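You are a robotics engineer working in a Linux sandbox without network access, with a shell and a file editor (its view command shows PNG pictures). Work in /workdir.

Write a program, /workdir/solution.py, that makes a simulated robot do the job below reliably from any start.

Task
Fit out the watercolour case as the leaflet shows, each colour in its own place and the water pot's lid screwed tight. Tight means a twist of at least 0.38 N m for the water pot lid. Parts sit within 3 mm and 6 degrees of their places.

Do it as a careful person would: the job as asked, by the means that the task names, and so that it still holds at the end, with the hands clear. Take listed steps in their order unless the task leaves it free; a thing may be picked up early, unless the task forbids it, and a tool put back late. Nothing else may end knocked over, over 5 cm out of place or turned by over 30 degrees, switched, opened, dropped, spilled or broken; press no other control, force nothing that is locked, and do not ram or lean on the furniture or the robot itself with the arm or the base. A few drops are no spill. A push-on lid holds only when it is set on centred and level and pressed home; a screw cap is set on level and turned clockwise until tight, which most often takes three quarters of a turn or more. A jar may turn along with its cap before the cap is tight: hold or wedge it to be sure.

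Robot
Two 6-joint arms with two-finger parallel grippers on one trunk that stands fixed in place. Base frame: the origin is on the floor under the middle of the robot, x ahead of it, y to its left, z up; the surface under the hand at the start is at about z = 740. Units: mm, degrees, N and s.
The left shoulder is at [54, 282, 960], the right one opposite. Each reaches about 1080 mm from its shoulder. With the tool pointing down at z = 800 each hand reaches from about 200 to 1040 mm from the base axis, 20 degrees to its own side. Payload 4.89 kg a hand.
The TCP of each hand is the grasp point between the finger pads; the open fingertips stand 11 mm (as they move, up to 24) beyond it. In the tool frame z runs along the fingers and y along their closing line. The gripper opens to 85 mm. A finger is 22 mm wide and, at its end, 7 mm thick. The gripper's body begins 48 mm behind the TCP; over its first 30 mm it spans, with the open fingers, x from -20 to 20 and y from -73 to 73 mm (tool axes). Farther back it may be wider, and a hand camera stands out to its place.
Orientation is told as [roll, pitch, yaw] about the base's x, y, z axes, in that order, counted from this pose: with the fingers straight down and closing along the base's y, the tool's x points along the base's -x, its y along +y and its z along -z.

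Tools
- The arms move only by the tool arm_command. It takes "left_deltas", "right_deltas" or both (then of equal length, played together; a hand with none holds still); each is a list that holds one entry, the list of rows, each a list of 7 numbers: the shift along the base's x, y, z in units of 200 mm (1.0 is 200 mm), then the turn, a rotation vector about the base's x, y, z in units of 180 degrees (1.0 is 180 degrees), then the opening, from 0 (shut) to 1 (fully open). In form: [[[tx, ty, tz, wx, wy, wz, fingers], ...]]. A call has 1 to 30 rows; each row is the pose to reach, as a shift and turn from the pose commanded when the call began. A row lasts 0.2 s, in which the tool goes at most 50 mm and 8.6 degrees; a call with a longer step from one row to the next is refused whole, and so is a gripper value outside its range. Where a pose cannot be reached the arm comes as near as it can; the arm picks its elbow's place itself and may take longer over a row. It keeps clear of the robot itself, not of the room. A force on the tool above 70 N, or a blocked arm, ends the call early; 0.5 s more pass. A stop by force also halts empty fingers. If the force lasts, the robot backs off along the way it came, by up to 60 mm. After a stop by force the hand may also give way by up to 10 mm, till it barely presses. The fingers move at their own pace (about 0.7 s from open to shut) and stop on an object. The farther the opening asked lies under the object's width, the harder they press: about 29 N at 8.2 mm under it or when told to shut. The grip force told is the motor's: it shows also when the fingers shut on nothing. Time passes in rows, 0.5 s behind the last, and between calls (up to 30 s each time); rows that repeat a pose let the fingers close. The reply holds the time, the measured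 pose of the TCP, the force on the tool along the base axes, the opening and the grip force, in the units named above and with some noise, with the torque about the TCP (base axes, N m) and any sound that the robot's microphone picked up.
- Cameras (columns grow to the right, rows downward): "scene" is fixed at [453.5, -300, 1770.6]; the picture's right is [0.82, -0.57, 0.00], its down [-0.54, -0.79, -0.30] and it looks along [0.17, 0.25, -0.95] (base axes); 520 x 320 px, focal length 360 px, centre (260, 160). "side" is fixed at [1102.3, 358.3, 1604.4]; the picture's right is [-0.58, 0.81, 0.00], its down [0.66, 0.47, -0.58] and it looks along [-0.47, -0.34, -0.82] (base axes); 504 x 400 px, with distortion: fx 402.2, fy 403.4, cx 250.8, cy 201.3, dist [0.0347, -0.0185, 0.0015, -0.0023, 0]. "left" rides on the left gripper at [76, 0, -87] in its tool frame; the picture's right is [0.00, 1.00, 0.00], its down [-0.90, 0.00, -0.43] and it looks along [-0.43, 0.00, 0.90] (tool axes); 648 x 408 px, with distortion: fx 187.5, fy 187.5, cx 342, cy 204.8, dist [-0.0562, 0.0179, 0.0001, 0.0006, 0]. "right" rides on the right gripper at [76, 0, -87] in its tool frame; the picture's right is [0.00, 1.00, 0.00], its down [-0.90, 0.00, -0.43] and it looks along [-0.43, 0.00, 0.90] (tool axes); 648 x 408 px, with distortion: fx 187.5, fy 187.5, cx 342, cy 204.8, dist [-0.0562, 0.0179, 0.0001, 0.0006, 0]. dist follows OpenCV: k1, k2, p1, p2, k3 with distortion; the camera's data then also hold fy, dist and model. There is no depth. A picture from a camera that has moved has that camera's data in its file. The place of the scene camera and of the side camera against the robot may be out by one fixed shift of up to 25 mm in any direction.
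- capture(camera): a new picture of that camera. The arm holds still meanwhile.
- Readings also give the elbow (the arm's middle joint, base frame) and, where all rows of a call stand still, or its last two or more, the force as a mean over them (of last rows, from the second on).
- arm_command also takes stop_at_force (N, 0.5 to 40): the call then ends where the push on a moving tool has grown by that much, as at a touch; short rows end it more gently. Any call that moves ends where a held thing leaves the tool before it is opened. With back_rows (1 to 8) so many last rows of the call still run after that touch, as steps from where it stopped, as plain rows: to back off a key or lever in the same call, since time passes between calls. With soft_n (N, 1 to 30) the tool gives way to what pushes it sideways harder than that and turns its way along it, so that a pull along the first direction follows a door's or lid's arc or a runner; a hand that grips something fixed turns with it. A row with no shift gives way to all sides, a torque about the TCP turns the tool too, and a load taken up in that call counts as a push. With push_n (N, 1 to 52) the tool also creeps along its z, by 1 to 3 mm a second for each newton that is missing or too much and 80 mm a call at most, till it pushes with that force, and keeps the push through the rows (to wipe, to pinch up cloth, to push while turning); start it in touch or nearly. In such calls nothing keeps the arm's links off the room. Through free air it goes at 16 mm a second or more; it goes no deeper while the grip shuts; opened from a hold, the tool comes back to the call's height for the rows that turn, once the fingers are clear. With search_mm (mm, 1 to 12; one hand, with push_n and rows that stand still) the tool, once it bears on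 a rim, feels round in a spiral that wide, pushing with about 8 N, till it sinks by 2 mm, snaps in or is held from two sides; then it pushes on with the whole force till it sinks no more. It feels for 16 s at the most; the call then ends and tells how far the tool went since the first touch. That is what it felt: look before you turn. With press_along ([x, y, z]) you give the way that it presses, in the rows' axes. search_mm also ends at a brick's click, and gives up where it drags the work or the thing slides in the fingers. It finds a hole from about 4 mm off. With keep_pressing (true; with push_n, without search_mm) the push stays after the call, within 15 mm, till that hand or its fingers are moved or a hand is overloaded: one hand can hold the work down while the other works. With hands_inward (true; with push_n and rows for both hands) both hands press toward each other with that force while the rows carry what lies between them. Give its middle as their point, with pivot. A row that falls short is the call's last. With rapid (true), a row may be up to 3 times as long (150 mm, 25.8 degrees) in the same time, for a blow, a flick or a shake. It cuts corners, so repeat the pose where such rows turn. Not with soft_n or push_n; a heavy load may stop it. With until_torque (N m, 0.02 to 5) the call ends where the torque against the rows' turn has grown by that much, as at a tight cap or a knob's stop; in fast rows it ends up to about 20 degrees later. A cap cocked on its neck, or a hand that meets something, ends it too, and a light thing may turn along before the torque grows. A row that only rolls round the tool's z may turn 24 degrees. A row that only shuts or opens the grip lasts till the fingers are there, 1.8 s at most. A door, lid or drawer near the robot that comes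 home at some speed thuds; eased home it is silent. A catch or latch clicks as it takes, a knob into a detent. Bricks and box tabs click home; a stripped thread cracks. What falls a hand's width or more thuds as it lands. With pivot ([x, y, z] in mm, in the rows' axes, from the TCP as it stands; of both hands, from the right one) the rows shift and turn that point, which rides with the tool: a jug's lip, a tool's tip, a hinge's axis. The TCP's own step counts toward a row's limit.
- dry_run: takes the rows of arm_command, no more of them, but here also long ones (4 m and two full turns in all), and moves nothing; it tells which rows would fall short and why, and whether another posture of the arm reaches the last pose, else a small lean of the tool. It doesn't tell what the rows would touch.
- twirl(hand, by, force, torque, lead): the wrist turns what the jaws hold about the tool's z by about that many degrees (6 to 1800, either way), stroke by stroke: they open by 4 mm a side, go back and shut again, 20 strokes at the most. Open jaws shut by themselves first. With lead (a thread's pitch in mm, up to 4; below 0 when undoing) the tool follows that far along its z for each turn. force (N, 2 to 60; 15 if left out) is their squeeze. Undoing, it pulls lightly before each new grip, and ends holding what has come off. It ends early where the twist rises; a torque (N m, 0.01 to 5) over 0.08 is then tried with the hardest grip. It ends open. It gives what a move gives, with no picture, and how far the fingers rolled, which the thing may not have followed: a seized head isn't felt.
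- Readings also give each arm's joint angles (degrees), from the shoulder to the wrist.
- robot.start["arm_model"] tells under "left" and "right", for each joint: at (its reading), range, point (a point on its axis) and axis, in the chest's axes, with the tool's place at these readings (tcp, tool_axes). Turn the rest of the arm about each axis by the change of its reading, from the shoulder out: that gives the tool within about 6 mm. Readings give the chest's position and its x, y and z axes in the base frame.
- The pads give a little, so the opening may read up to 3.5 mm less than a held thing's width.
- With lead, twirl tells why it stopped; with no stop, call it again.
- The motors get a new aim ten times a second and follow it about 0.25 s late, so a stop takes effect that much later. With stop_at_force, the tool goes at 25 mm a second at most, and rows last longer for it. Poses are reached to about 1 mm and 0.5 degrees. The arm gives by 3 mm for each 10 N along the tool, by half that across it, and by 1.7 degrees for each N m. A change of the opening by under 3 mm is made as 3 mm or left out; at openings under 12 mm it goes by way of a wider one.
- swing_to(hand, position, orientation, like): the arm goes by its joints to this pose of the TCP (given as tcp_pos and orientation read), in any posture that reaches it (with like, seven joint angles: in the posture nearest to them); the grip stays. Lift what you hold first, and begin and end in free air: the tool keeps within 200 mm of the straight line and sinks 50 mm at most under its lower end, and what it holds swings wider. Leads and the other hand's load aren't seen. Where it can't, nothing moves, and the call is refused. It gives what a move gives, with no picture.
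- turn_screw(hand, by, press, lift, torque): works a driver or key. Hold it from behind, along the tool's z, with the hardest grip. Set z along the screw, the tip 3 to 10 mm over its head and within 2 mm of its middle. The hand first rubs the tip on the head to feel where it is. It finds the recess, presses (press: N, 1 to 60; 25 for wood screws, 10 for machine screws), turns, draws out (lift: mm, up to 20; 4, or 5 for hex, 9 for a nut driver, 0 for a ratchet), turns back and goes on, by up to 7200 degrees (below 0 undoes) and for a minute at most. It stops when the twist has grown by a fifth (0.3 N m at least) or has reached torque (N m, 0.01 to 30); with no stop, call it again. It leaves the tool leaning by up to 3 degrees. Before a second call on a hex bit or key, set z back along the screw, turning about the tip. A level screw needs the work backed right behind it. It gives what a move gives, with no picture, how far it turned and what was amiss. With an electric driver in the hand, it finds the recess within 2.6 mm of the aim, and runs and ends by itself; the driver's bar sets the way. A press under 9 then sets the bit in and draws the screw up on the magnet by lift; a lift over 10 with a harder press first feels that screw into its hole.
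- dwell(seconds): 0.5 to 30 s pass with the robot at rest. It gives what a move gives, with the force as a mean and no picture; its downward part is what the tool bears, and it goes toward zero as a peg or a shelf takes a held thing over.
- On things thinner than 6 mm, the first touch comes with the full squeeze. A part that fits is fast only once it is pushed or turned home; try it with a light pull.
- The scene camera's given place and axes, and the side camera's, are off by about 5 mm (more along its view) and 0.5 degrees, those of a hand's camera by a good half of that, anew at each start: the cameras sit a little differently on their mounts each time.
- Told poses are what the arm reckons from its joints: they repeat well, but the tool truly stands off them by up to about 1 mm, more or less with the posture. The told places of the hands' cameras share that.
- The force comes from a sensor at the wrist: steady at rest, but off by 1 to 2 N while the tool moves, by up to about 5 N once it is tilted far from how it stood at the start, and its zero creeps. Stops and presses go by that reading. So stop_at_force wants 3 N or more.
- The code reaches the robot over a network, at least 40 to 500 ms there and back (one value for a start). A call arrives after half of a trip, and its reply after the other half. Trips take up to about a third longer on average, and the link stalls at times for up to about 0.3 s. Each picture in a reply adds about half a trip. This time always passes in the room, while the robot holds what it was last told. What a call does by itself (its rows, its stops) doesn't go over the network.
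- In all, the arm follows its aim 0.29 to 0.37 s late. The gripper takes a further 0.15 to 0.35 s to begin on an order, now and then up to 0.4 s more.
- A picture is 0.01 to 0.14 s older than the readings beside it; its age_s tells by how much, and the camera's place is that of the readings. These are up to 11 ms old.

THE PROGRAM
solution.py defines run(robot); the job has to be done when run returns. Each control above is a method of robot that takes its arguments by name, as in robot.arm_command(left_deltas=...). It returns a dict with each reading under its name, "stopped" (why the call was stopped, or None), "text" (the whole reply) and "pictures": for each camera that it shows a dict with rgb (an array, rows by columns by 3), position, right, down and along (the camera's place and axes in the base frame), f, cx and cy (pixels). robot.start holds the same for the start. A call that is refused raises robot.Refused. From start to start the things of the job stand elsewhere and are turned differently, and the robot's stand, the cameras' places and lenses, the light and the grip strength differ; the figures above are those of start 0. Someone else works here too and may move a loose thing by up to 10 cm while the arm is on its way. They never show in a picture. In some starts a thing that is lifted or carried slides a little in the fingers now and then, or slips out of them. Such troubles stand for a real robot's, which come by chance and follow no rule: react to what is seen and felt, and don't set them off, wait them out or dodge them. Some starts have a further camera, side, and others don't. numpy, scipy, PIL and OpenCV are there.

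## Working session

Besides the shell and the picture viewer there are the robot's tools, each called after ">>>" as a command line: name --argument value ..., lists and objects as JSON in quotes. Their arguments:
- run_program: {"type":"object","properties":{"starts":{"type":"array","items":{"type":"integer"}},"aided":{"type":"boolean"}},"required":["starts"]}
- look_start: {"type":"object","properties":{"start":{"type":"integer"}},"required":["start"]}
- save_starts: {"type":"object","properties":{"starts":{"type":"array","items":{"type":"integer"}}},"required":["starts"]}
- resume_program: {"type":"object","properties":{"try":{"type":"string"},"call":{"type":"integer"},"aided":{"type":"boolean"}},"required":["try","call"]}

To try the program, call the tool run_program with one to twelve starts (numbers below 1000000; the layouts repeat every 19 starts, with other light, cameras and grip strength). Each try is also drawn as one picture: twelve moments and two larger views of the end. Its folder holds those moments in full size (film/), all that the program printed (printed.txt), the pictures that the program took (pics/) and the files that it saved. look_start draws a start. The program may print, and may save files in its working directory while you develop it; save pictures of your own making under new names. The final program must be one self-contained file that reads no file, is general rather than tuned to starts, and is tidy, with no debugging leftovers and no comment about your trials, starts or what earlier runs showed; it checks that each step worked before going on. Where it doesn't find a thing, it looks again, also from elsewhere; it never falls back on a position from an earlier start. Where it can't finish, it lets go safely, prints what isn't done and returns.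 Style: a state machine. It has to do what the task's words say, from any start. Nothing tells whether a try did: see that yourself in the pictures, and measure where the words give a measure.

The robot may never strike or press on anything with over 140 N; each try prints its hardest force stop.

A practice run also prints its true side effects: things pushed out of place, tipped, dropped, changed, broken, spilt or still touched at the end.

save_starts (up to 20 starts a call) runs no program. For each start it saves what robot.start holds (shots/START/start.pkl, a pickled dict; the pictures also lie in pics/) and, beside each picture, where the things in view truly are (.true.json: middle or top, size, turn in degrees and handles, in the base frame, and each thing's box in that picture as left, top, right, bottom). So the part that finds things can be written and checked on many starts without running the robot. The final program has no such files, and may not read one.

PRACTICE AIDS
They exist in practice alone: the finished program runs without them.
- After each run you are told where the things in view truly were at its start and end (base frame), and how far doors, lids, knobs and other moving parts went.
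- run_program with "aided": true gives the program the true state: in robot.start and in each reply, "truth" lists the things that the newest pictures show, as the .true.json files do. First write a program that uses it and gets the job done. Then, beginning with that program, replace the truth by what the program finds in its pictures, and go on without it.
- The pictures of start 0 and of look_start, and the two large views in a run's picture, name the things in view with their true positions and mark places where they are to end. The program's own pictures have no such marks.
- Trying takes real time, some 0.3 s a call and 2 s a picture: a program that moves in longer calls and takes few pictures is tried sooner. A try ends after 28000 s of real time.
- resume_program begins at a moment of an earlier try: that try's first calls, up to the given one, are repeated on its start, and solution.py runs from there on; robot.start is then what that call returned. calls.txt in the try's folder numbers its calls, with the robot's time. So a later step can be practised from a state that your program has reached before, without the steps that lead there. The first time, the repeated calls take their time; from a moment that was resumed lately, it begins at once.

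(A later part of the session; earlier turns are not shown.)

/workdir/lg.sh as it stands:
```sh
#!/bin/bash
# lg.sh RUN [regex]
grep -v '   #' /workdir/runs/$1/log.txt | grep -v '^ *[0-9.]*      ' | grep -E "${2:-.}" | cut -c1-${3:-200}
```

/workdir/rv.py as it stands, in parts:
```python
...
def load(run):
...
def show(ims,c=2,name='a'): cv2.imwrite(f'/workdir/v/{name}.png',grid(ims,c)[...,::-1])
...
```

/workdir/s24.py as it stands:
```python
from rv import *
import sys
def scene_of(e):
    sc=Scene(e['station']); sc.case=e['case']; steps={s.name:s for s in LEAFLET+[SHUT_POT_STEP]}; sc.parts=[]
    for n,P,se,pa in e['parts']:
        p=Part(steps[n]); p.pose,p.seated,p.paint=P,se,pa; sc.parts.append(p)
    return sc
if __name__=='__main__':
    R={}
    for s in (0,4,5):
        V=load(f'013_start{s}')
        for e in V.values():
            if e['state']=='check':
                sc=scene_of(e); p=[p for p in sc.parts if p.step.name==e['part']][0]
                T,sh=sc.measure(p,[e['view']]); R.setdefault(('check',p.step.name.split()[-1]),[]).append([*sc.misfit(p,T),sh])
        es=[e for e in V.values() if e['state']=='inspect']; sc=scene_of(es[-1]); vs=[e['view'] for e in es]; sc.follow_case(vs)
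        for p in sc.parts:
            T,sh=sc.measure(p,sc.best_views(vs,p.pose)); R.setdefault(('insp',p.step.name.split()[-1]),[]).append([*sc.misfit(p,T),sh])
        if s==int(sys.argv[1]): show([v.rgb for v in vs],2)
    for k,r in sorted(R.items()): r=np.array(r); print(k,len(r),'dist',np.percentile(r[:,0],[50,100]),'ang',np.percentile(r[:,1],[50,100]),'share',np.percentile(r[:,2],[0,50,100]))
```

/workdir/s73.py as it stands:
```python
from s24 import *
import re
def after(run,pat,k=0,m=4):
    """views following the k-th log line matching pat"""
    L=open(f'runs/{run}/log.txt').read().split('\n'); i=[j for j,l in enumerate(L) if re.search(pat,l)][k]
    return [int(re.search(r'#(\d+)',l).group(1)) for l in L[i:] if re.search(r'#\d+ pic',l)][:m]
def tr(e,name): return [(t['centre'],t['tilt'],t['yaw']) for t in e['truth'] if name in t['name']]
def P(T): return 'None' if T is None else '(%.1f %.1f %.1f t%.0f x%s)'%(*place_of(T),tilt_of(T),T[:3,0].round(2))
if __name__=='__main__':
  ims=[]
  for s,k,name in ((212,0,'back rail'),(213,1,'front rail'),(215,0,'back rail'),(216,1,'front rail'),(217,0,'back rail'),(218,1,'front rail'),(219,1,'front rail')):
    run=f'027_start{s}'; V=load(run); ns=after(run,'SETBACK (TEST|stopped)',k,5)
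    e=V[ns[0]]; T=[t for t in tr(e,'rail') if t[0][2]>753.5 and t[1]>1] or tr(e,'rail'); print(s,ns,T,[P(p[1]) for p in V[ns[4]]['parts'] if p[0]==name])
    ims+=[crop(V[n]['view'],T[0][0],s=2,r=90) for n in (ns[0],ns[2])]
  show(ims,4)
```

>>> run_program --starts '[240,241,242,243,244,245,246,247,248,249]' --aided true

```text
start 240: the program crashed; ended at 665 s after 349 calls; force stops 0; side effects: none; picture: runs/030_start240/film.png
truly, at the start (base frame, mm): watercolour case middle [665.0, -60.0, 760.0], turned -90.0 degrees; pan rail middle [530.0, -345.0, 753.0], turned -90.0 degrees; white paint pan middle [668.0, 164.0, 756.0], turned -1.0 degrees; yellow paint pan middle [475.0, 268.0, 747.0], turned 23.0 degrees; orange paint pan middle [538.0, 314.0, 756.0], turned -64.0 degrees; red paint pan middle [587.0, 139.0, 756.0], turned 56.0 degrees; pink paint pan middle [643.0, 386.0, 751.0], turned 164.0 degrees; purple paint pan middle [481.0, 34.0, 752.0], turned 53.0 degrees; pan rail middle [599.0, -322.0, 753.0], turned 103.0 degrees; blue paint pan middle [740.0, 381.0, 747.0], turned 89.0 degrees; teal paint pan middle [710.0, 271.0, 756.0], turned 32.0 degrees; green paint pan middle [743.0, 324.0, 756.0], turned 94.0 degrees; beige paint pan middle [555.0, 207.0, 756.0], turned 177.0 degrees; brown paint pan middle [651.0, 116.0, 756.0], turned 91.0 degrees; black paint pan middle [483.0, 389.0, 747.0], turned -48.0 degrees; china mixing dish middle [662.0, -471.0, 756.0], turned -177.0 degrees
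truly, at the end (base frame, mm): watercolour case middle [665.0, -60.0, 760.0], turned -90.0 degrees; pan rail middle [649.0, -4.0, 761.0], turned -90.0 degrees; white paint pan middle [668.0, 164.0, 756.0], turned -1.0 degrees; yellow paint pan middle [475.0, 268.0, 747.0], turned 23.0 degrees; orange paint pan middle [538.0, 314.0, 756.0], turned -64.0 degrees; red paint pan middle [587.0, 139.0, 756.0], turned 56.0 degrees; pink paint pan middle [645.0, 387.0, 751.0], turned 161.0 degrees; purple paint pan middle [480.0, 34.0, 752.0], turned 53.0 degrees; pan rail middle [710.0, -4.0, 761.0], turned 90.0 degrees; blue paint pan middle [740.0, 381.0, 747.0], turned 89.0 degrees; teal paint pan middle [710.0, 271.0, 756.0], turned 32.0 degrees; green paint pan middle [743.0, 324.0, 756.0], turned 94.0 degrees; beige paint pan middle [555.0, 207.0, 756.0], turned 177.0 degrees; brown paint pan middle [651.0, 116.0, 756.0], turned 91.0 degrees; black paint pan middle [483.0, 389.0, 747.0], turned -48.0 degrees; china mixing dish middle [648.0, -148.0, 764.0], turned -90.0 degrees
Setback with the dish: TEST DROP
Setback with the shut water pot: TEST DROP
END, left: []
Traceback (most recent call last):
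  File "solution.py", line 2279, in run
    raise RuntimeError('test build')
RuntimeError: test build

start 241: the program crashed; ended at 955 s after 507 calls; force stops 0; side effects: none; picture: runs/030_start241/film.png
truly, at the start (base frame, mm): watercolour case middle [815.0, -160.0, 760.0], turned -90.0 degrees; pan rail middle [715.0, -581.0, 753.0], turned 13.0 degrees; white paint pan middle [850.0, 315.0, 747.0], turned 133.0 degrees; yellow paint pan middle [651.0, -22.0, 756.0], turned 168.0 degrees; orange paint pan middle [765.0, 180.0, 756.0], turned -74.0 degrees; red paint pan middle [823.0, 24.0, 756.0], turned 171.0 degrees; pink paint pan middle [666.0, 47.0, 756.0], turned -76.0 degrees; purple paint pan middle [669.0, 261.0, 756.0], turned -22.0 degrees; pan rail middle [706.0, -447.0, 753.0], turned 82.0 degrees; blue paint pan middle [799.0, 290.0, 747.0], turned 107.0 degrees; teal paint pan middle [731.0, 33.0, 756.0], turned 51.0 degrees; green paint pan middle [842.0, 161.0, 756.0], turned 15.0 degrees; beige paint pan middle [890.0, 21.0, 756.0], turned -111.0 degrees; brown paint pan middle [825.0, 103.0, 756.0], turned -52.0 degrees; black paint pan middle [895.0, 148.0, 756.0], turned 126.0 degrees; china mixing dish middle [874.0, -517.0, 756.0], turned -177.0 degrees
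truly, at the end (base frame, mm): watercolour case middle [815.0, -160.0, 760.0], turned -90.0 degrees; pan rail middle [861.0, -104.0, 761.0], turned -90.0 degrees; white paint pan middle [850.0, 315.0, 747.0], turned 133.0 degrees; yellow paint pan middle [651.0, -22.0, 756.0], turned 168.0 degrees; orange paint pan middle [765.0, 180.0, 756.0], turned -74.0 degrees; red paint pan middle [823.0, 24.0, 756.0], turned 171.0 degrees; pink paint pan middle [666.0, 47.0, 756.0], turned -75.0 degrees; purple paint pan middle [669.0, 261.0, 756.0], turned -22.0 degrees; pan rail middle [799.0, -104.0, 761.0], turned 90.0 degrees; blue paint pan middle [799.0, 290.0, 747.0], turned 107.0 degrees; teal paint pan middle [731.0, 33.0, 756.0], turned 51.0 degrees; green paint pan middle [842.0, 161.0, 756.0], turned 16.0 degrees; beige paint pan middle [890.0, 21.0, 756.0], turned -111.0 degrees; brown paint pan middle [825.0, 103.0, 756.0], turned -52.0 degrees; black paint pan middle [895.0, 148.0, 756.0], turned 126.0 degrees; china mixing dish middle [798.0, -248.0, 764.0], turned 90.0 degrees
Setback with the back rail: stopped in row 28 (left hand): the held thing left the tool; the commanded pose is now the measured one
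Setback with the front rail: TEST DROP
Setback with the sponge: TEST DROP
Setback with the sponge: no way to take it
Setback with the sponge: no way to take it
Setback with the dish: TEST DROP
Setback with the lid: TEST DROP
Setback with the shut water pot: TEST DROP
END, left: []
Traceback (most recent call last):
  File "solution.py", line 2279, in run
    raise RuntimeError('test build')
RuntimeError: test build

start 242: the program crashed; ended at 839 s after 387 calls; force stops 0; side effects: none; picture: runs/030_start242/film.png
truly, at the start (base frame, mm): watercolour case middle [815.0, -10.0, 760.0], turned -90.0 degrees; pan rail middle [679.0, -354.0, 753.0], turned -94.0 degrees; white paint pan middle [723.0, 201.0, 756.0], turned -77.0 degrees; yellow paint pan middle [687.0, 313.0, 756.0], turned -147.0 degrees; orange paint pan middle [787.0, 384.0, 756.0], turned 100.0 degrees; red paint pan middle [613.0, 339.0, 747.0], turned 11.0 degrees; pink paint pan middle [767.0, 496.0, 747.0], turned 124.0 degrees; purple paint pan middle [865.0, 377.0, 756.0], turned 42.0 degrees; pan rail middle [750.0, -295.0, 753.0], turned -90.0 degrees; blue paint pan middle [810.0, 237.0, 756.0], turned 21.0 degrees; teal paint pan middle [818.0, 440.0, 747.0], turned 147.0 degrees; green paint pan middle [676.0, 142.0, 756.0], turned 139.0 degrees; beige paint pan middle [819.0, 291.0, 756.0], turned 118.0 degrees; brown paint pan middle [724.0, 410.0, 756.0], turned -147.0 degrees; black paint pan middle [626.0, 240.0, 751.0], turned 102.0 degrees; china mixing dish middle [894.0, -399.0, 756.0], turned -1.0 degrees
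truly, at the end (base frame, mm): watercolour case middle [815.0, -10.0, 760.0], turned -90.0 degrees; pan rail middle [800.0, 46.0, 761.0], turned -90.0 degrees; white paint pan middle [723.0, 201.0, 756.0], turned -77.0 degrees; yellow paint pan middle [687.0, 313.0, 756.0], turned -147.0 degrees; orange paint pan middle [787.0, 384.0, 756.0], turned 101.0 degrees; red paint pan middle [613.0, 339.0, 747.0], turned 11.0 degrees; pink paint pan middle [767.0, 496.0, 747.0], turned 124.0 degrees; purple paint pan middle [865.0, 377.0, 756.0], turned 43.0 degrees; pan rail middle [860.0, 46.0, 761.0], turned 90.0 degrees; blue paint pan middle [810.0, 237.0, 756.0], turned 21.0 degrees; teal paint pan middle [818.0, 440.0, 747.0], turned 147.0 degrees; green paint pan middle [676.0, 142.0, 756.0], turned 139.0 degrees; beige paint pan middle [819.0, 291.0, 756.0], turned 118.0 degrees; brown paint pan middle [724.0, 410.0, 756.0], turned -147.0 degrees; black paint pan middle [625.0, 240.0, 751.0], turned 101.0 degrees; china mixing dish middle [798.0, -98.0, 764.0], turned 89.0 degrees
Setback with the front rail: TEST DROP
Setback with the sponge: TEST DROP
Setback with the dish: TEST DROP
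Setback with the shut water pot: TEST DROP
END, left: []
Traceback (most recent call last):
  File "solution.py", line 2279, in run
    raise RuntimeError('test build')
RuntimeError: test build

start 243: the program crashed; ended at 649 s after 450 calls; force stops 0; side effects: none; picture: runs/030_start243/film.png
truly, at the start (base frame, mm): watercolour case middle [665.0, -60.0, 760.0], turned -90.0 degrees; pan rail middle [530.0, -345.0, 753.0], turned -90.0 degrees; white paint pan middle [673.0, 336.0, 756.0], turned 155.0 degrees; yellow paint pan middle [483.0, 187.0, 753.0], turned 140.0 degrees; orange paint pan middle [721.0, 362.0, 756.0], turned 120.0 degrees; red paint pan middle [734.0, 324.0, 756.0], turned 88.0 degrees; pink paint pan middle [507.0, 249.0, 756.0], turned -104.0 degrees; purple paint pan middle [530.0, 334.0, 756.0], turned 135.0 degrees; pan rail middle [600.0, -345.0, 753.0], turned -90.0 degrees; blue paint pan middle [677.0, 262.0, 756.0], turned -129.0 degrees; teal paint pan middle [504.0, 102.0, 756.0], turned -15.0 degrees; green paint pan middle [494.0, 388.0, 747.0], turned -65.0 degrees; beige paint pan middle [571.0, 358.0, 756.0], turned 0.0 degrees; brown paint pan middle [692.0, 187.0, 756.0], turned -71.0 degrees; black paint pan middle [587.0, 168.0, 756.0], turned 100.0 degrees; china mixing dish middle [731.0, -425.0, 756.0], turned 127.0 degrees
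truly, at the end (base frame, mm): watercolour case middle [665.0, -60.0, 760.0], turned -90.0 degrees; pan rail middle [649.0, -4.0, 761.0], turned -90.0 degrees; white paint pan middle [673.0, 336.0, 756.0], turned 155.0 degrees; yellow paint pan middle [482.0, 187.0, 753.0], turned 141.0 degrees; orange paint pan middle [721.0, 362.0, 756.0], turned 120.0 degrees; red paint pan middle [734.0, 324.0, 756.0], turned 88.0 degrees; pink paint pan middle [507.0, 249.0, 756.0], turned -104.0 degrees; purple paint pan middle [530.0, 334.0, 756.0], turned 135.0 degrees; pan rail middle [710.0, -4.0, 761.0], turned -90.0 degrees; blue paint pan middle [677.0, 262.0, 756.0], turned -129.0 degrees; teal paint pan middle [504.0, 102.0, 756.0], turned -15.0 degrees; green paint pan middle [494.0, 388.0, 747.0], turned -65.0 degrees; beige paint pan middle [571.0, 358.0, 756.0], turned 0.0 degrees; brown paint pan middle [692.0, 187.0, 756.0], turned -71.0 degrees; black paint pan middle [587.0, 168.0, 756.0], turned 100.0 degrees; china mixing dish middle [731.0, -425.0, 756.0], turned 127.0 degrees
Setback with the back rail: TEST DROP
Setback with the front rail: TEST DROP
Setback with the sponge: TEST DROP
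Setback with the sponge: it is not where it was seen
Not done: white pan, yellow pan, orange pan, red pan, pink pan, purple pan, blue pan, teal pan, green pan, beige pan, brown pan, black pan, sponge, dish, water pot, lid, brush.
Traceback (most recent call last):
  File "solution.py", line 2279, in run
    raise RuntimeError('test build')
RuntimeError: test build

start 244: the program crashed; ended at 884 s after 427 calls; force stops 0; side effects: none; picture: runs/030_start244/film.png
truly, at the start (base frame, mm): watercolour case middle [815.0, -110.0, 760.0], turned -90.0 degrees; pan rail middle [680.0, -395.0, 753.0], turned -90.0 degrees; white paint pan middle [914.0, 80.0, 756.0], turned 12.0 degrees; yellow paint pan middle [696.0, 254.0, 756.0], turned 61.0 degrees; orange paint pan middle [845.0, 317.0, 756.0], turned -129.0 degrees; red paint pan middle [678.0, 158.0, 756.0], turned -32.0 degrees; pink paint pan middle [802.0, 220.0, 756.0], turned 108.0 degrees; purple paint pan middle [644.0, 310.0, 756.0], turned 12.0 degrees; pan rail middle [750.0, -395.0, 753.0], turned -90.0 degrees; blue paint pan middle [628.0, 69.0, 752.0], turned -95.0 degrees; teal paint pan middle [645.0, 208.0, 756.0], turned 134.0 degrees; green paint pan middle [740.0, 135.0, 756.0], turned 127.0 degrees; beige paint pan middle [692.0, 62.0, 756.0], turned -40.0 degrees; brown paint pan middle [807.0, 76.0, 756.0], turned -31.0 degrees; black paint pan middle [814.0, 398.0, 747.0], turned -24.0 degrees; china mixing dish middle [882.0, -470.0, 756.0], turned 65.0 degrees
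truly, at the end (base frame, mm): watercolour case middle [815.0, -110.0, 760.0], turned -90.0 degrees; pan rail middle [800.0, -54.0, 761.0], turned -90.0 degrees; white paint pan middle [914.0, 80.0, 756.0], turned 13.0 degrees; yellow paint pan middle [696.0, 254.0, 756.0], turned 61.0 degrees; orange paint pan middle [845.0, 317.0, 756.0], turned -129.0 degrees; red paint pan middle [678.0, 158.0, 756.0], turned -32.0 degrees; pink paint pan middle [802.0, 220.0, 756.0], turned 108.0 degrees; purple paint pan middle [644.0, 310.0, 756.0], turned 12.0 degrees; pan rail middle [861.0, -54.0, 761.0], turned 90.0 degrees; blue paint pan middle [627.0, 69.0, 751.0], turned -95.0 degrees; teal paint pan middle [645.0, 208.0, 756.0], turned 134.0 degrees; green paint pan middle [740.0, 135.0, 756.0], turned 127.0 degrees; beige paint pan middle [692.0, 62.0, 756.0], turned -40.0 degrees; brown paint pan middle [807.0, 76.0, 756.0], turned -31.0 degrees; black paint pan middle [814.0, 398.0, 747.0], turned -24.0 degrees; china mixing dish middle [798.0, -198.0, 764.0], turned 90.0 degrees
Setback with the back rail: the grip missed
Setback with the front rail: TEST DROP
Setback with the sponge: TEST DROP
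Setback with the lid: TEST DROP
END, left: []
Traceback (most recent call last):
  File "solution.py", line 2279, in run
    raise RuntimeError('test build')
RuntimeError: test build

start 245: the program crashed; ended at 813 s after 450 calls; force stops 0; side effects: none; picture: runs/030_start245/film.png
truly, at the start (base frame, mm): watercolour case middle [715.0, -10.0, 760.0], turned -90.0 degrees; pan rail middle [580.0, -295.0, 753.0], turned -90.0 degrees; white paint pan middle [520.0, 289.0, 747.0], turned 178.0 degrees; yellow paint pan middle [618.0, 405.0, 756.0], turned -127.0 degrees; orange paint pan middle [792.0, 356.0, 756.0], turned -87.0 degrees; red paint pan middle [625.0, 253.0, 756.0], turned -54.0 degrees; pink paint pan middle [672.0, 413.0, 756.0], turned -124.0 degrees; purple paint pan middle [786.0, 408.0, 756.0], turned 98.0 degrees; pan rail middle [650.0, -295.0, 753.0], turned -90.0 degrees; blue paint pan middle [647.0, 484.0, 747.0], turned -46.0 degrees; teal paint pan middle [731.0, 262.0, 756.0], turned -150.0 degrees; green paint pan middle [742.0, 179.0, 756.0], turned -39.0 degrees; beige paint pan middle [742.0, 377.0, 756.0], turned 0.0 degrees; brown paint pan middle [574.0, 261.0, 756.0], turned 113.0 degrees; black paint pan middle [619.0, 319.0, 756.0], turned -15.0 degrees; china mixing dish middle [774.0, -439.0, 756.0], turned -26.0 degrees
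truly, at the end (base frame, mm): watercolour case middle [715.0, -10.0, 760.0], turned -90.0 degrees; pan rail middle [699.0, 46.0, 761.0], turned -90.0 degrees; white paint pan middle [520.0, 289.0, 747.0], turned 178.0 degrees; yellow paint pan middle [618.0, 405.0, 756.0], turned -127.0 degrees; orange paint pan middle [792.0, 356.0, 756.0], turned -87.0 degrees; red paint pan middle [625.0, 253.0, 756.0], turned -54.0 degrees; pink paint pan middle [672.0, 413.0, 756.0], turned -124.0 degrees; purple paint pan middle [786.0, 408.0, 756.0], turned 98.0 degrees; pan rail middle [760.0, 46.0, 761.0], turned 90.0 degrees; blue paint pan middle [647.0, 484.0, 747.0], turned -46.0 degrees; teal paint pan middle [731.0, 262.0, 756.0], turned -150.0 degrees; green paint pan middle [742.0, 179.0, 756.0], turned -39.0 degrees; beige paint pan middle [742.0, 377.0, 756.0], turned 0.0 degrees; brown paint pan middle [574.0, 261.0, 756.0], turned 113.0 degrees; black paint pan middle [619.0, 319.0, 756.0], turned -15.0 degrees; china mixing dish middle [699.0, -99.0, 764.0], turned 90.0 degrees
Setback with the back rail: TEST DROP
Setback with the front rail: TEST DROP
Setback with the front rail: it is not where it was seen
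Setback with the front rail: no way to take it
Setback with the front rail: no way to take it
Setback with the front rail: it does not lie in its seat
END, left: []
Traceback (most recent call last):
  File "solution.py", line 2279, in run
    raise RuntimeError('test build')
RuntimeError: test build

start 246: the program crashed; ended at 840 s after 510 calls; force stops 0; side effects: none; picture: runs/030_start246/film.png
truly, at the start (base frame, mm): watercolour case middle [715.0, 40.0, 760.0], turned -90.0 degrees; pan rail middle [580.0, -245.0, 753.0], turned -90.0 degrees; white paint pan middle [736.0, 337.0, 756.0], turned -87.0 degrees; yellow paint pan middle [614.0, 281.0, 756.0], turned -125.0 degrees; orange paint pan middle [733.0, 387.0, 756.0], turned -27.0 degrees; red paint pan middle [777.0, 255.0, 756.0], turned -66.0 degrees; pink paint pan middle [670.0, 524.0, 747.0], turned 51.0 degrees; purple paint pan middle [795.0, 383.0, 756.0], turned -76.0 degrees; pan rail middle [650.0, -245.0, 753.0], turned -90.0 degrees; blue paint pan middle [615.0, 490.0, 747.0], turned 83.0 degrees; teal paint pan middle [770.0, 537.0, 747.0], turned -160.0 degrees; green paint pan middle [527.0, 483.0, 747.0], turned -36.0 degrees; beige paint pan middle [547.0, 375.0, 756.0], turned -46.0 degrees; brown paint pan middle [548.0, 222.0, 756.0], turned -10.0 degrees; black paint pan middle [682.0, 460.0, 756.0], turned 128.0 degrees; china mixing dish middle [756.0, -281.0, 756.0], turned -166.0 degrees
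truly, at the end (base frame, mm): watercolour case middle [715.0, 40.0, 760.0], turned -90.0 degrees; pan rail middle [613.0, -127.0, 763.0], turned -79.0 degrees; white paint pan middle [736.0, 337.0, 756.0], turned -87.0 degrees; yellow paint pan middle [614.0, 281.0, 756.0], turned -125.0 degrees; orange paint pan middle [733.0, 387.0, 756.0], turned -27.0 degrees; red paint pan middle [777.0, 255.0, 756.0], turned -66.0 degrees; pink paint pan middle [670.0, 524.0, 747.0], turned 51.0 degrees; purple paint pan middle [795.0, 383.0, 756.0], turned -76.0 degrees; pan rail middle [760.0, 96.0, 761.0], turned -90.0 degrees; blue paint pan middle [615.0, 490.0, 747.0], turned 83.0 degrees; teal paint pan middle [770.0, 537.0, 747.0], turned -160.0 degrees; green paint pan middle [527.0, 483.0, 747.0], turned -36.0 degrees; beige paint pan middle [547.0, 375.0, 756.0], turned -46.0 degrees; brown paint pan middle [548.0, 222.0, 756.0], turned -10.0 degrees; black paint pan middle [682.0, 460.0, 756.0], turned 128.0 degrees; china mixing dish middle [756.0, -281.0, 756.0], turned -166.0 degrees
Setback with the back rail: TEST DROP
Setback with the back rail: stopped in row 2 (right hand): the held thing left the tool; the commanded pose is now the measured one
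Setback with the front rail: TEST DROP
Setback with the front rail: no way to take it
Setback with the front rail: no way to take it
Setback with the front rail: no way to take it
Setback with the front rail: no way to take it
Setback with the front rail: no way to take it
Setback with the front rail: no way to take it
Setback with the front rail: no way to take it
Setback with the front rail: no way to take it
Setback with the front rail: no way to take it
Setback with the front rail: no way to take it
Setback with the front rail: no way to take it
Setback with the front rail: no way to take it
END, left: ['front rail', 'sponge', 'dish', 'water pot', 'lid', 'brush']
Traceback (most recent call last):
  File "solution.py", line 2279, in run
    raise RuntimeError('test build')
RuntimeError: test build

start 247: the program crashed; ended at 760 s after 352 calls; force stops 0; side effects: none; picture: runs/030_start247/film.png
truly, at the start (base frame, mm): watercolour case middle [765.0, -60.0, 760.0], turned -90.0 degrees; pan rail middle [630.0, -345.0, 753.0], turned -90.0 degrees; white paint pan middle [837.0, 186.0, 756.0], turned 53.0 degrees; yellow paint pan middle [666.0, 286.0, 756.0], turned 30.0 degrees; orange paint pan middle [789.0, 123.0, 756.0], turned -166.0 degrees; red paint pan middle [675.0, 196.0, 756.0], turned -107.0 degrees; pink paint pan middle [591.0, 305.0, 756.0], turned -35.0 degrees; purple paint pan middle [649.0, 366.0, 756.0], turned -180.0 degrees; pan rail middle [700.0, -345.0, 753.0], turned -90.0 degrees; blue paint pan middle [714.0, 262.0, 756.0], turned 160.0 degrees; teal paint pan middle [570.0, 194.0, 749.0], turned 118.0 degrees; green paint pan middle [583.0, 258.0, 753.0], turned 105.0 degrees; beige paint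 pan middle [709.0, 355.0, 756.0], turned -151.0 degrees; brown paint pan middle [806.0, 309.0, 756.0], turned 12.0 degrees; black paint pan middle [820.0, 356.0, 756.0], turned 68.0 degrees; china mixing dish middle [834.0, -445.0, 756.0], turned -73.0 degrees
truly, at the end (base frame, mm): watercolour case middle [763.0, -61.0, 760.0], turned -90.0 degrees; pan rail middle [747.0, -4.0, 761.0], turned -90.0 degrees; white paint pan middle [837.0, 186.0, 756.0], turned 53.0 degrees; yellow paint pan middle [666.0, 286.0, 756.0], turned 30.0 degrees; orange paint pan middle [789.0, 123.0, 756.0], turned -166.0 degrees; red paint pan middle [675.0, 196.0, 756.0], turned -107.0 degrees; pink paint pan middle [591.0, 305.0, 756.0], turned -35.0 degrees; purple paint pan middle [649.0, 366.0, 756.0], turned -180.0 degrees; pan rail middle [808.0, -4.0, 761.0], turned -90.0 degrees; blue paint pan middle [714.0, 262.0, 756.0], turned 160.0 degrees; teal paint pan middle [570.0, 194.0, 749.0], turned 118.0 degrees; green paint pan middle [582.0, 258.0, 753.0], turned 103.0 degrees; beige paint pan middle [709.0, 355.0, 756.0], turned -151.0 degrees; brown paint pan middle [806.0, 309.0, 756.0], turned 12.0 degrees; black paint pan middle [820.0, 356.0, 756.0], turned 68.0 degrees; china mixing dish middle [747.0, -148.0, 764.0], turned -89.0 degrees
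Setback with the back rail: the fingers met something
Setback with the back rail: TEST DROP
END, left: []
Traceback (most recent call last):
  File "solution.py", line 2279, in run
    raise RuntimeError('test build')
RuntimeError: test build

start 248: the program crashed; ended at 705 s after 387 calls; force stops 0; side effects: none; picture: runs/030_start248/film.png
truly, at the start (base frame, mm): watercolour case middle [715.0, -160.0, 760.0], turned -90.0 degrees; pan rail middle [580.0, -445.0, 753.0], turned -90.0 degrees; white paint pan middle [771.0, 43.0, 756.0], turned 163.0 degrees; yellow paint pan middle [716.0, 123.0, 756.0], turned -72.0 degrees; orange paint pan middle [521.0, 174.0, 749.0], turned 11.0 degrees; red paint pan middle [545.0, 30.0, 756.0], turned -44.0 degrees; pink paint pan middle [564.0, -46.0, 756.0], turned 3.0 degrees; purple paint pan middle [690.0, 214.0, 756.0], turned 161.0 degrees; pan rail middle [650.0, -445.0, 753.0], turned -90.0 degrees; blue paint pan middle [576.0, 315.0, 747.0], turned -69.0 degrees; teal paint pan middle [635.0, 305.0, 747.0], turned -94.0 degrees; green paint pan middle [756.0, 319.0, 747.0], turned 78.0 degrees; beige paint pan middle [606.0, 86.0, 756.0], turned 142.0 degrees; brown paint pan middle [607.0, 164.0, 756.0], turned -20.0 degrees; black paint pan middle [673.0, 67.0, 756.0], turned 116.0 degrees; china mixing dish middle [674.0, -588.0, 756.0], turned -16.0 degrees
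truly, at the end (base frame, mm): watercolour case middle [715.0, -160.0, 760.0], turned -90.0 degrees; pan rail middle [699.0, -105.0, 761.0], turned -90.0 degrees; white paint pan middle [771.0, 43.0, 756.0], turned 163.0 degrees; yellow paint pan middle [716.0, 123.0, 756.0], turned -72.0 degrees; orange paint pan middle [521.0, 174.0, 749.0], turned 11.0 degrees; red paint pan middle [545.0, 30.0, 756.0], turned -44.0 degrees; pink paint pan middle [564.0, -46.0, 756.0], turned 3.0 degrees; purple paint pan middle [690.0, 214.0, 756.0], turned 161.0 degrees; pan rail middle [760.0, -104.0, 761.0], turned -90.0 degrees; blue paint pan middle [576.0, 315.0, 747.0], turned -69.0 degrees; teal paint pan middle [635.0, 305.0, 747.0], turned -94.0 degrees; green paint pan middle [756.0, 319.0, 747.0], turned 78.0 degrees; beige paint pan middle [606.0, 86.0, 756.0], turned 142.0 degrees; brown paint pan middle [607.0, 164.0, 756.0], turned -20.0 degrees; black paint pan middle [673.0, 67.0, 756.0], turned 116.0 degrees; china mixing dish middle [698.0, -249.0, 764.0], turned 90.0 degrees
Setback with the back rail: it is not where it was seen
Setback with the front rail: TEST DROP
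Setback with the lid: TEST DROP
Setback with the shut water pot: TEST DROP
END, left: []
Traceback (most recent call last):
  File "solution.py", line 2279, in run
    raise RuntimeError('test build')
RuntimeError: test build

start 249: the program crashed; ended at 870 s after 414 calls; force stops 0; side effects: none; picture: runs/030_start249/film.png
truly, at the start (base frame, mm): watercolour case middle [715.0, -10.0, 760.0], turned -90.0 degrees; pan rail middle [587.0, -360.0, 753.0], turned -83.0 degrees; white paint pan middle [543.0, 397.0, 756.0], turned -116.0 degrees; yellow paint pan middle [718.0, 177.0, 756.0], turned 119.0 degrees; orange paint pan middle [690.0, 415.0, 756.0], turned 35.0 degrees; red paint pan middle [522.0, 268.0, 751.0], turned -147.0 degrees; pink paint pan middle [608.0, 322.0, 756.0], turned -84.0 degrees; purple paint pan middle [762.0, 291.0, 756.0], turned -97.0 degrees; pan rail middle [650.0, -295.0, 753.0], turned -90.0 degrees; blue paint pan middle [579.0, 126.0, 756.0], turned 159.0 degrees; teal paint pan middle [640.0, 205.0, 756.0], turned 130.0 degrees; green paint pan middle [639.0, 429.0, 752.0], turned -177.0 degrees; beige paint pan middle [795.0, 398.0, 756.0], turned -90.0 degrees; brown paint pan middle [726.0, 243.0, 756.0], turned 101.0 degrees; black paint pan middle [794.0, 185.0, 756.0], turned 69.0 degrees; china mixing dish middle [785.0, -433.0, 756.0], turned 174.0 degrees
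truly, at the end (base frame, mm): watercolour case middle [714.0, -9.0, 760.0], turned -90.0 degrees; pan rail middle [698.0, 47.0, 761.0], turned -90.0 degrees; white paint pan middle [543.0, 397.0, 756.0], turned -116.0 degrees; yellow paint pan middle [718.0, 177.0, 756.0], turned 119.0 degrees; orange paint pan middle [690.0, 415.0, 756.0], turned 35.0 degrees; red paint pan middle [522.0, 268.0, 751.0], turned -147.0 degrees; pink paint pan middle [608.0, 322.0, 756.0], turned -84.0 degrees; purple paint pan middle [762.0, 291.0, 756.0], turned -97.0 degrees; pan rail middle [759.0, 46.0, 761.0], turned -90.0 degrees; blue paint pan middle [579.0, 126.0, 756.0], turned 159.0 degrees; teal paint pan middle [640.0, 205.0, 756.0], turned 130.0 degrees; green paint pan middle [639.0, 430.0, 752.0], turned -179.0 degrees; beige paint pan middle [795.0, 398.0, 756.0], turned -90.0 degrees; brown paint pan middle [726.0, 243.0, 756.0], turned 101.0 degrees; black paint pan middle [794.0, 185.0, 756.0], turned 69.0 degrees; china mixing dish middle [697.0, -97.0, 764.0], turned -90.0 degrees
Setback with the back rail: stopped in row 5 (right hand): the held thing left the tool; the commanded pose is now the measured one
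Setback with the front rail: TEST DROP
Setback with the sponge: it is not where it was seen
Setback with the shut water pot: TEST DROP
END, left: []
Traceback (most recent call last):
  File "solution.py", line 2279, in run
    raise RuntimeError('test build')
RuntimeError: test build
```

```bash
cd /workdir && export OMP_NUM_THREADS=1; for s in 240 241 242 243 244 245 246 247 248 249; do echo "$s topple $(grep -c '^ *[0-9.]* topple' runs/030_start$s/log.txt) nudge $(grep -c '^ *[0-9.]* nudge' runs/030_start$s/log.txt)"; done | tr '\n' ';'; echo; for s in 241 242 244 247 248 249; do echo == $s; ./lg.sh 030_start$s "seen.*rail|SETBACK|^ *[0-9.]* topple" | head -9 | cut -c1-150; done
cat > s80.py <<'E'
from s73 import *
ims=[]
run='030_start243'; V=load(run); ns=after(run,'SETBACK TEST',2,8); print(ns)
for n in ns: print(n,V[n]['state'],[P(p[1]) for p in V[n]['parts'] if p[0]=='sponge'])
ims+=[V[n]['view'].rgb[:300] for n in ns[:4]]
run='030_start246'; V=load(run); ns=after(run,'SETBACK TEST',1,8); print(ns,tr(V[ns[0]],'rail'))
for n in ns: print(n,V[n]['state'],[P(p[1]) for p in V[n]['parts'] if p[0]=='front rail'])
ims+=[V[n]['view'].rgb[:300] for n in ns[:2]]
show(ims,2)
E
python s80.py
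```

```text
240 topple 0 nudge 0;241 topple 1 nudge 0;242 topple 0 nudge 0;243 topple 2 nudge 0;244 topple 2 nudge 0;245 topple 2 nudge 0;246 topple 2 nudge 0;247 topple 2 nudge 0;248 topple 0 nudge 0;249 topple 2 nudge 0;
== 241
 112.0   seen (714.8 -581.1 753.1|t180.0 y-157.9) 0.78 TRUE pan rail e[-0.2 -0.1  0.1] t0 y13.0 plan right lay (714.8 -581.1 773.9|t0.0 h13.3) > (729.
 160.4 topple back rail cpu18
 172.2   SETBACK stopped in row 28 (left hand): the held thing left the tool; the commanded pose is now the measured one
 201.0   seen (690.1 135.3 753.1|t0.0 y108.9) 0.86 TRUE pan rail e[-0.9 -0.7  0.1] t0 y-71.0 plan right seat (690.1 135.3 773.9|t0.0 h-71.1) > (859.9 
 239.3   seen (705.9 -446.3 753.1|t0.0 y82.1) 0.67 TRUE pan rail e[-0.1  0.7  0.1] t0 y82.0 plan right seat (705.9 -446.3 773.9|t0.0 h82.1) > (798.6 -
 244.6   seen (705.9 -447.2 753.1|t0.0 y82.2) 0.84 TRUE pan rail e[-0.1 -0.2  0.1] t0 y82.0 plan right seat (705.9 -447.2 773.9|t0.0 h82.2) > (798.6 -
 255.8   SETBACK TEST DROP
 282.1   seen (785.4 -152.5 764.9|t2.3 y89.3) 0.89 TRUE pan rail e[-0.6 -0.5 -0.1] t3 y89.0 plan right seat (785.8 -151.7 785.7|t2.3 h89.3) > (798.7 -
 354.7   SETBACK TEST DROP
== 242
 136.2   seen (749.2 -294.5 753.0|t0.0 y89.8) 0.81 TRUE pan rail e[-0.8  0.5  0. ] t0 y-90.0 plan right seat (749.3 -255.9 773.8|t0.0 h89.8) > (859.8 
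 193.6   seen (678.4 -353.9 753.0|t0.0 y86.4) 0.86 TRUE pan rail e[-0.6  0.1  0. ] t0 y-93.0 plan right seat (678.4 -353.9 773.8|t0.0 h86.4) > (799.0 
 206.7   SETBACK TEST DROP
 242.7   seen (764.0 -71.6 772.3|t6.9 y88.6) 0.90 TRUE pan rail e[ 0.  -0.6  1.3] t7 y-91.0 plan left seat (762.9 -73.8 793.0|t6.9 h88.6) > (799.1 45.
 310.1   SETBACK TEST DROP
 435.2   SETBACK TEST DROP
 736.1   SETBACK TEST DROP
== 244
 144.5   SETBACK the grip missed
 165.3   seen (767.6 -446.5 753.1|t180.0 y-97.6) 0.73 TRUE pan rail e[0.6 0.5 0.1] t0 y-89.0 plan right topple (768.8 -512.0 774.8|t43.0 h91.1) > (787
 181.3 topple back rail cpu21
 218.6   seen (780.7 -431.3 753.1|t180.0 y129.2) 0.75 TRUE pan rail e[-0.3 -0.3  0.1] t180 y120.0 plan right topple (747.8 -374.7 774.8|t43.0 h-59.9) 
 235.9 topple back rail cpu24
 273.4   seen (781.3 -430.8 753.1|t0.0 y-60.4) 0.89 TRUE pan rail e[-0.7  0.2  0.1] t0 y119.0 plan right seat (781.3 -430.8 773.9|t0.0 h-60.4) > (858.
 316.3   seen (679.9 -395.3 753.1|t0.0 y90.2) 0.82 TRUE pan rail e[-0.1 -0.3  0.1] t0 y-90.0 plan right seat (679.9 -395.3 773.9|t0.0 h-89.8) > (798.4
 328.1   SETBACK TEST DROP
 353.3   seen (705.3 -295.8 753.1|t0.0 y98.7) 0.85 TRUE pan rail e[-0.7  0.2  0.1] t0 y-81.0 plan right seat (705.3 -295.8 773.9|t0.0 h-81.3) > (797.8
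== 247
 129.1   seen (699.9 -346.2 753.3|t180.0 y-54.4) 0.81 TRUE pan rail e[-0.1 -1.2  0.3] t0 y-90.0 plan right topple (699.7 -411.7 775.0|t43.0 h89.9) > (
 147.3 topple back rail cpu14
 193.4   SETBACK the fingers met something
 214.2   seen (706.9 -415.3 753.3|t180.0 y-128.7) 0.81 TRUE pan rail e[-0.1  0.7  0.3] t180 y-120.0 plan right topple (674.0 -472.0 775.0|t43.0 h59.9)
 231.9 topple back rail cpu22
 269.6   seen (731.6 -400.2 753.3|t0.0 y60.1) 0.93 TRUE pan rail e[0.6 0.8 0.3] t0 y-120.0 plan right seat (731.6 -400.2 774.1|t0.0 h60.1) > (810.0 -5
 282.0   SETBACK TEST DROP
 310.6   seen (780.5 -161.3 767.3|t0.0 y79.4) 0.73 TRUE pan rail e[ 0.5 -0.3 -1.7] t2 y-101.0 plan right seat (780.5 -161.3 788.1|t0.0 h79.4) > (809.8
 354.8   seen (630.6 -345.1 753.3|t0.0 y90.0) 0.84 TRUE pan rail e[ 0.6 -0.1  0.3] t0 y-90.0 plan right seat (630.6 -345.1 774.1|t0.0 h-90.0) > (748.8
== 248
 105.4   SETBACK it is not where it was seen
 123.0   seen (636.4 -472.6 753.4|t0.0 y88.3) 0.85 TRUE pan rail e[-0.6 -0.6  0.4] t0 y-92.0 plan right seat (636.4 -472.6 774.2|t0.0 h88.3) > (759.6 
 159.4   seen (579.8 -445.6 753.4|t0.0 y89.8) 0.76 TRUE pan rail e[-0.2 -0.6  0.4] t0 y-90.0 plan right seat (579.8 -445.6 774.2|t0.0 h-90.2) > (698.8
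 170.1   SETBACK TEST DROP
 195.3   seen (650.4 -246.7 771.4|t0.0 y92.0) 0.69 TRUE pan rail e[ 0.4 -0.7 -1.6] t2 y-88.0 plan right seat (650.4 -246.7 792.2|t0.0 h-88.0) > (698.9
 363.7   SETBACK TEST DROP
 570.1   SETBACK TEST DROP
== 249
 125.4   seen (651.8 -294.0 753.0|t180.0 y-102.0) 0.76 TRUE pan rail e[ 1.8  1.  -0. ] t0 y-90.0 plan right topple (651.7 -359.5 774.7|t43.0 h89.8) > 
 142.3 topple back rail cpu14
 179.6   seen (655.7 -348.7 753.0|t180.0 y-88.7) 0.81 TRUE pan rail e[ 1.7  1.3 -0. ] t180 y-89.0 plan right topple (656.1 -414.2 774.7|t43.0 h90.4) >
 196.9 topple back rail cpu17
 232.7   seen (656.0 -349.3 753.0|t0.0 y90.1) 0.76 TRUE pan rail e[ 1.   0.7 -0. ] t0 y-90.0 plan right seat (656.0 -349.3 773.8|t0.0 h-89.9) > (760.3
 241.6   SETBACK stopped in row 5 (right hand): the held thing left the tool; the commanded pose is now the measured one
 266.9   seen (656.3 -348.8 753.0|t0.0 y91.0) 0.71 TRUE pan rail e[ 1.3  1.2 -0. ] t0 y-89.0 plan right seat (656.3 -348.8 773.8|t0.0 h-89.0) > (760.2
 322.9   seen (588.3 -358.7 753.0|t0.0 y96.8) 0.65 TRUE pan rail e[ 1.3  1.3 -0. ] t0 y-83.0 plan right seat (588.3 -358.7 773.8|t0.0 h-83.2) > (699.7
 335.6   SETBACK TEST DROP
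[231, 233, 235, 237, 239, 241, 243, 245]
231 seek ['None']
233 seek ['None']
235 seek ['None']
237 seek ['None']
239 look ['(711.7 -111.0 768.0 t17 x[ 1.   -0.01  0.  ])']
241 look ['(711.7 -111.0 768.0 t17 x[ 1.   -0.01  0.  ])']
243 seek ['None']
245 seek ['None']
[258, 260, 262, 264, 266, 268, 270, 272] [([613.0, -127.0, 763.0], 37, -79.0), ([760.0, 96.0, 761.0], 0, -90.0)]
258 seek ['None']
260 seek ['None']
262 seek ['None']
264 seek ['None']
266 seek ['(613.5 -127.8 762.6 t37 x[-0.18  0.98  0.01])']
268 seek ['(613.5 -127.8 762.6 t37 x[-0.18  0.98  0.01])']
270 seek ['(613.5 -127.8 762.6 t37 x[-0.18  0.98  0.01])']
272 seek ['(613.5 -127.8 762.6 t37 x[-0.18  0.98  0.01])']
```

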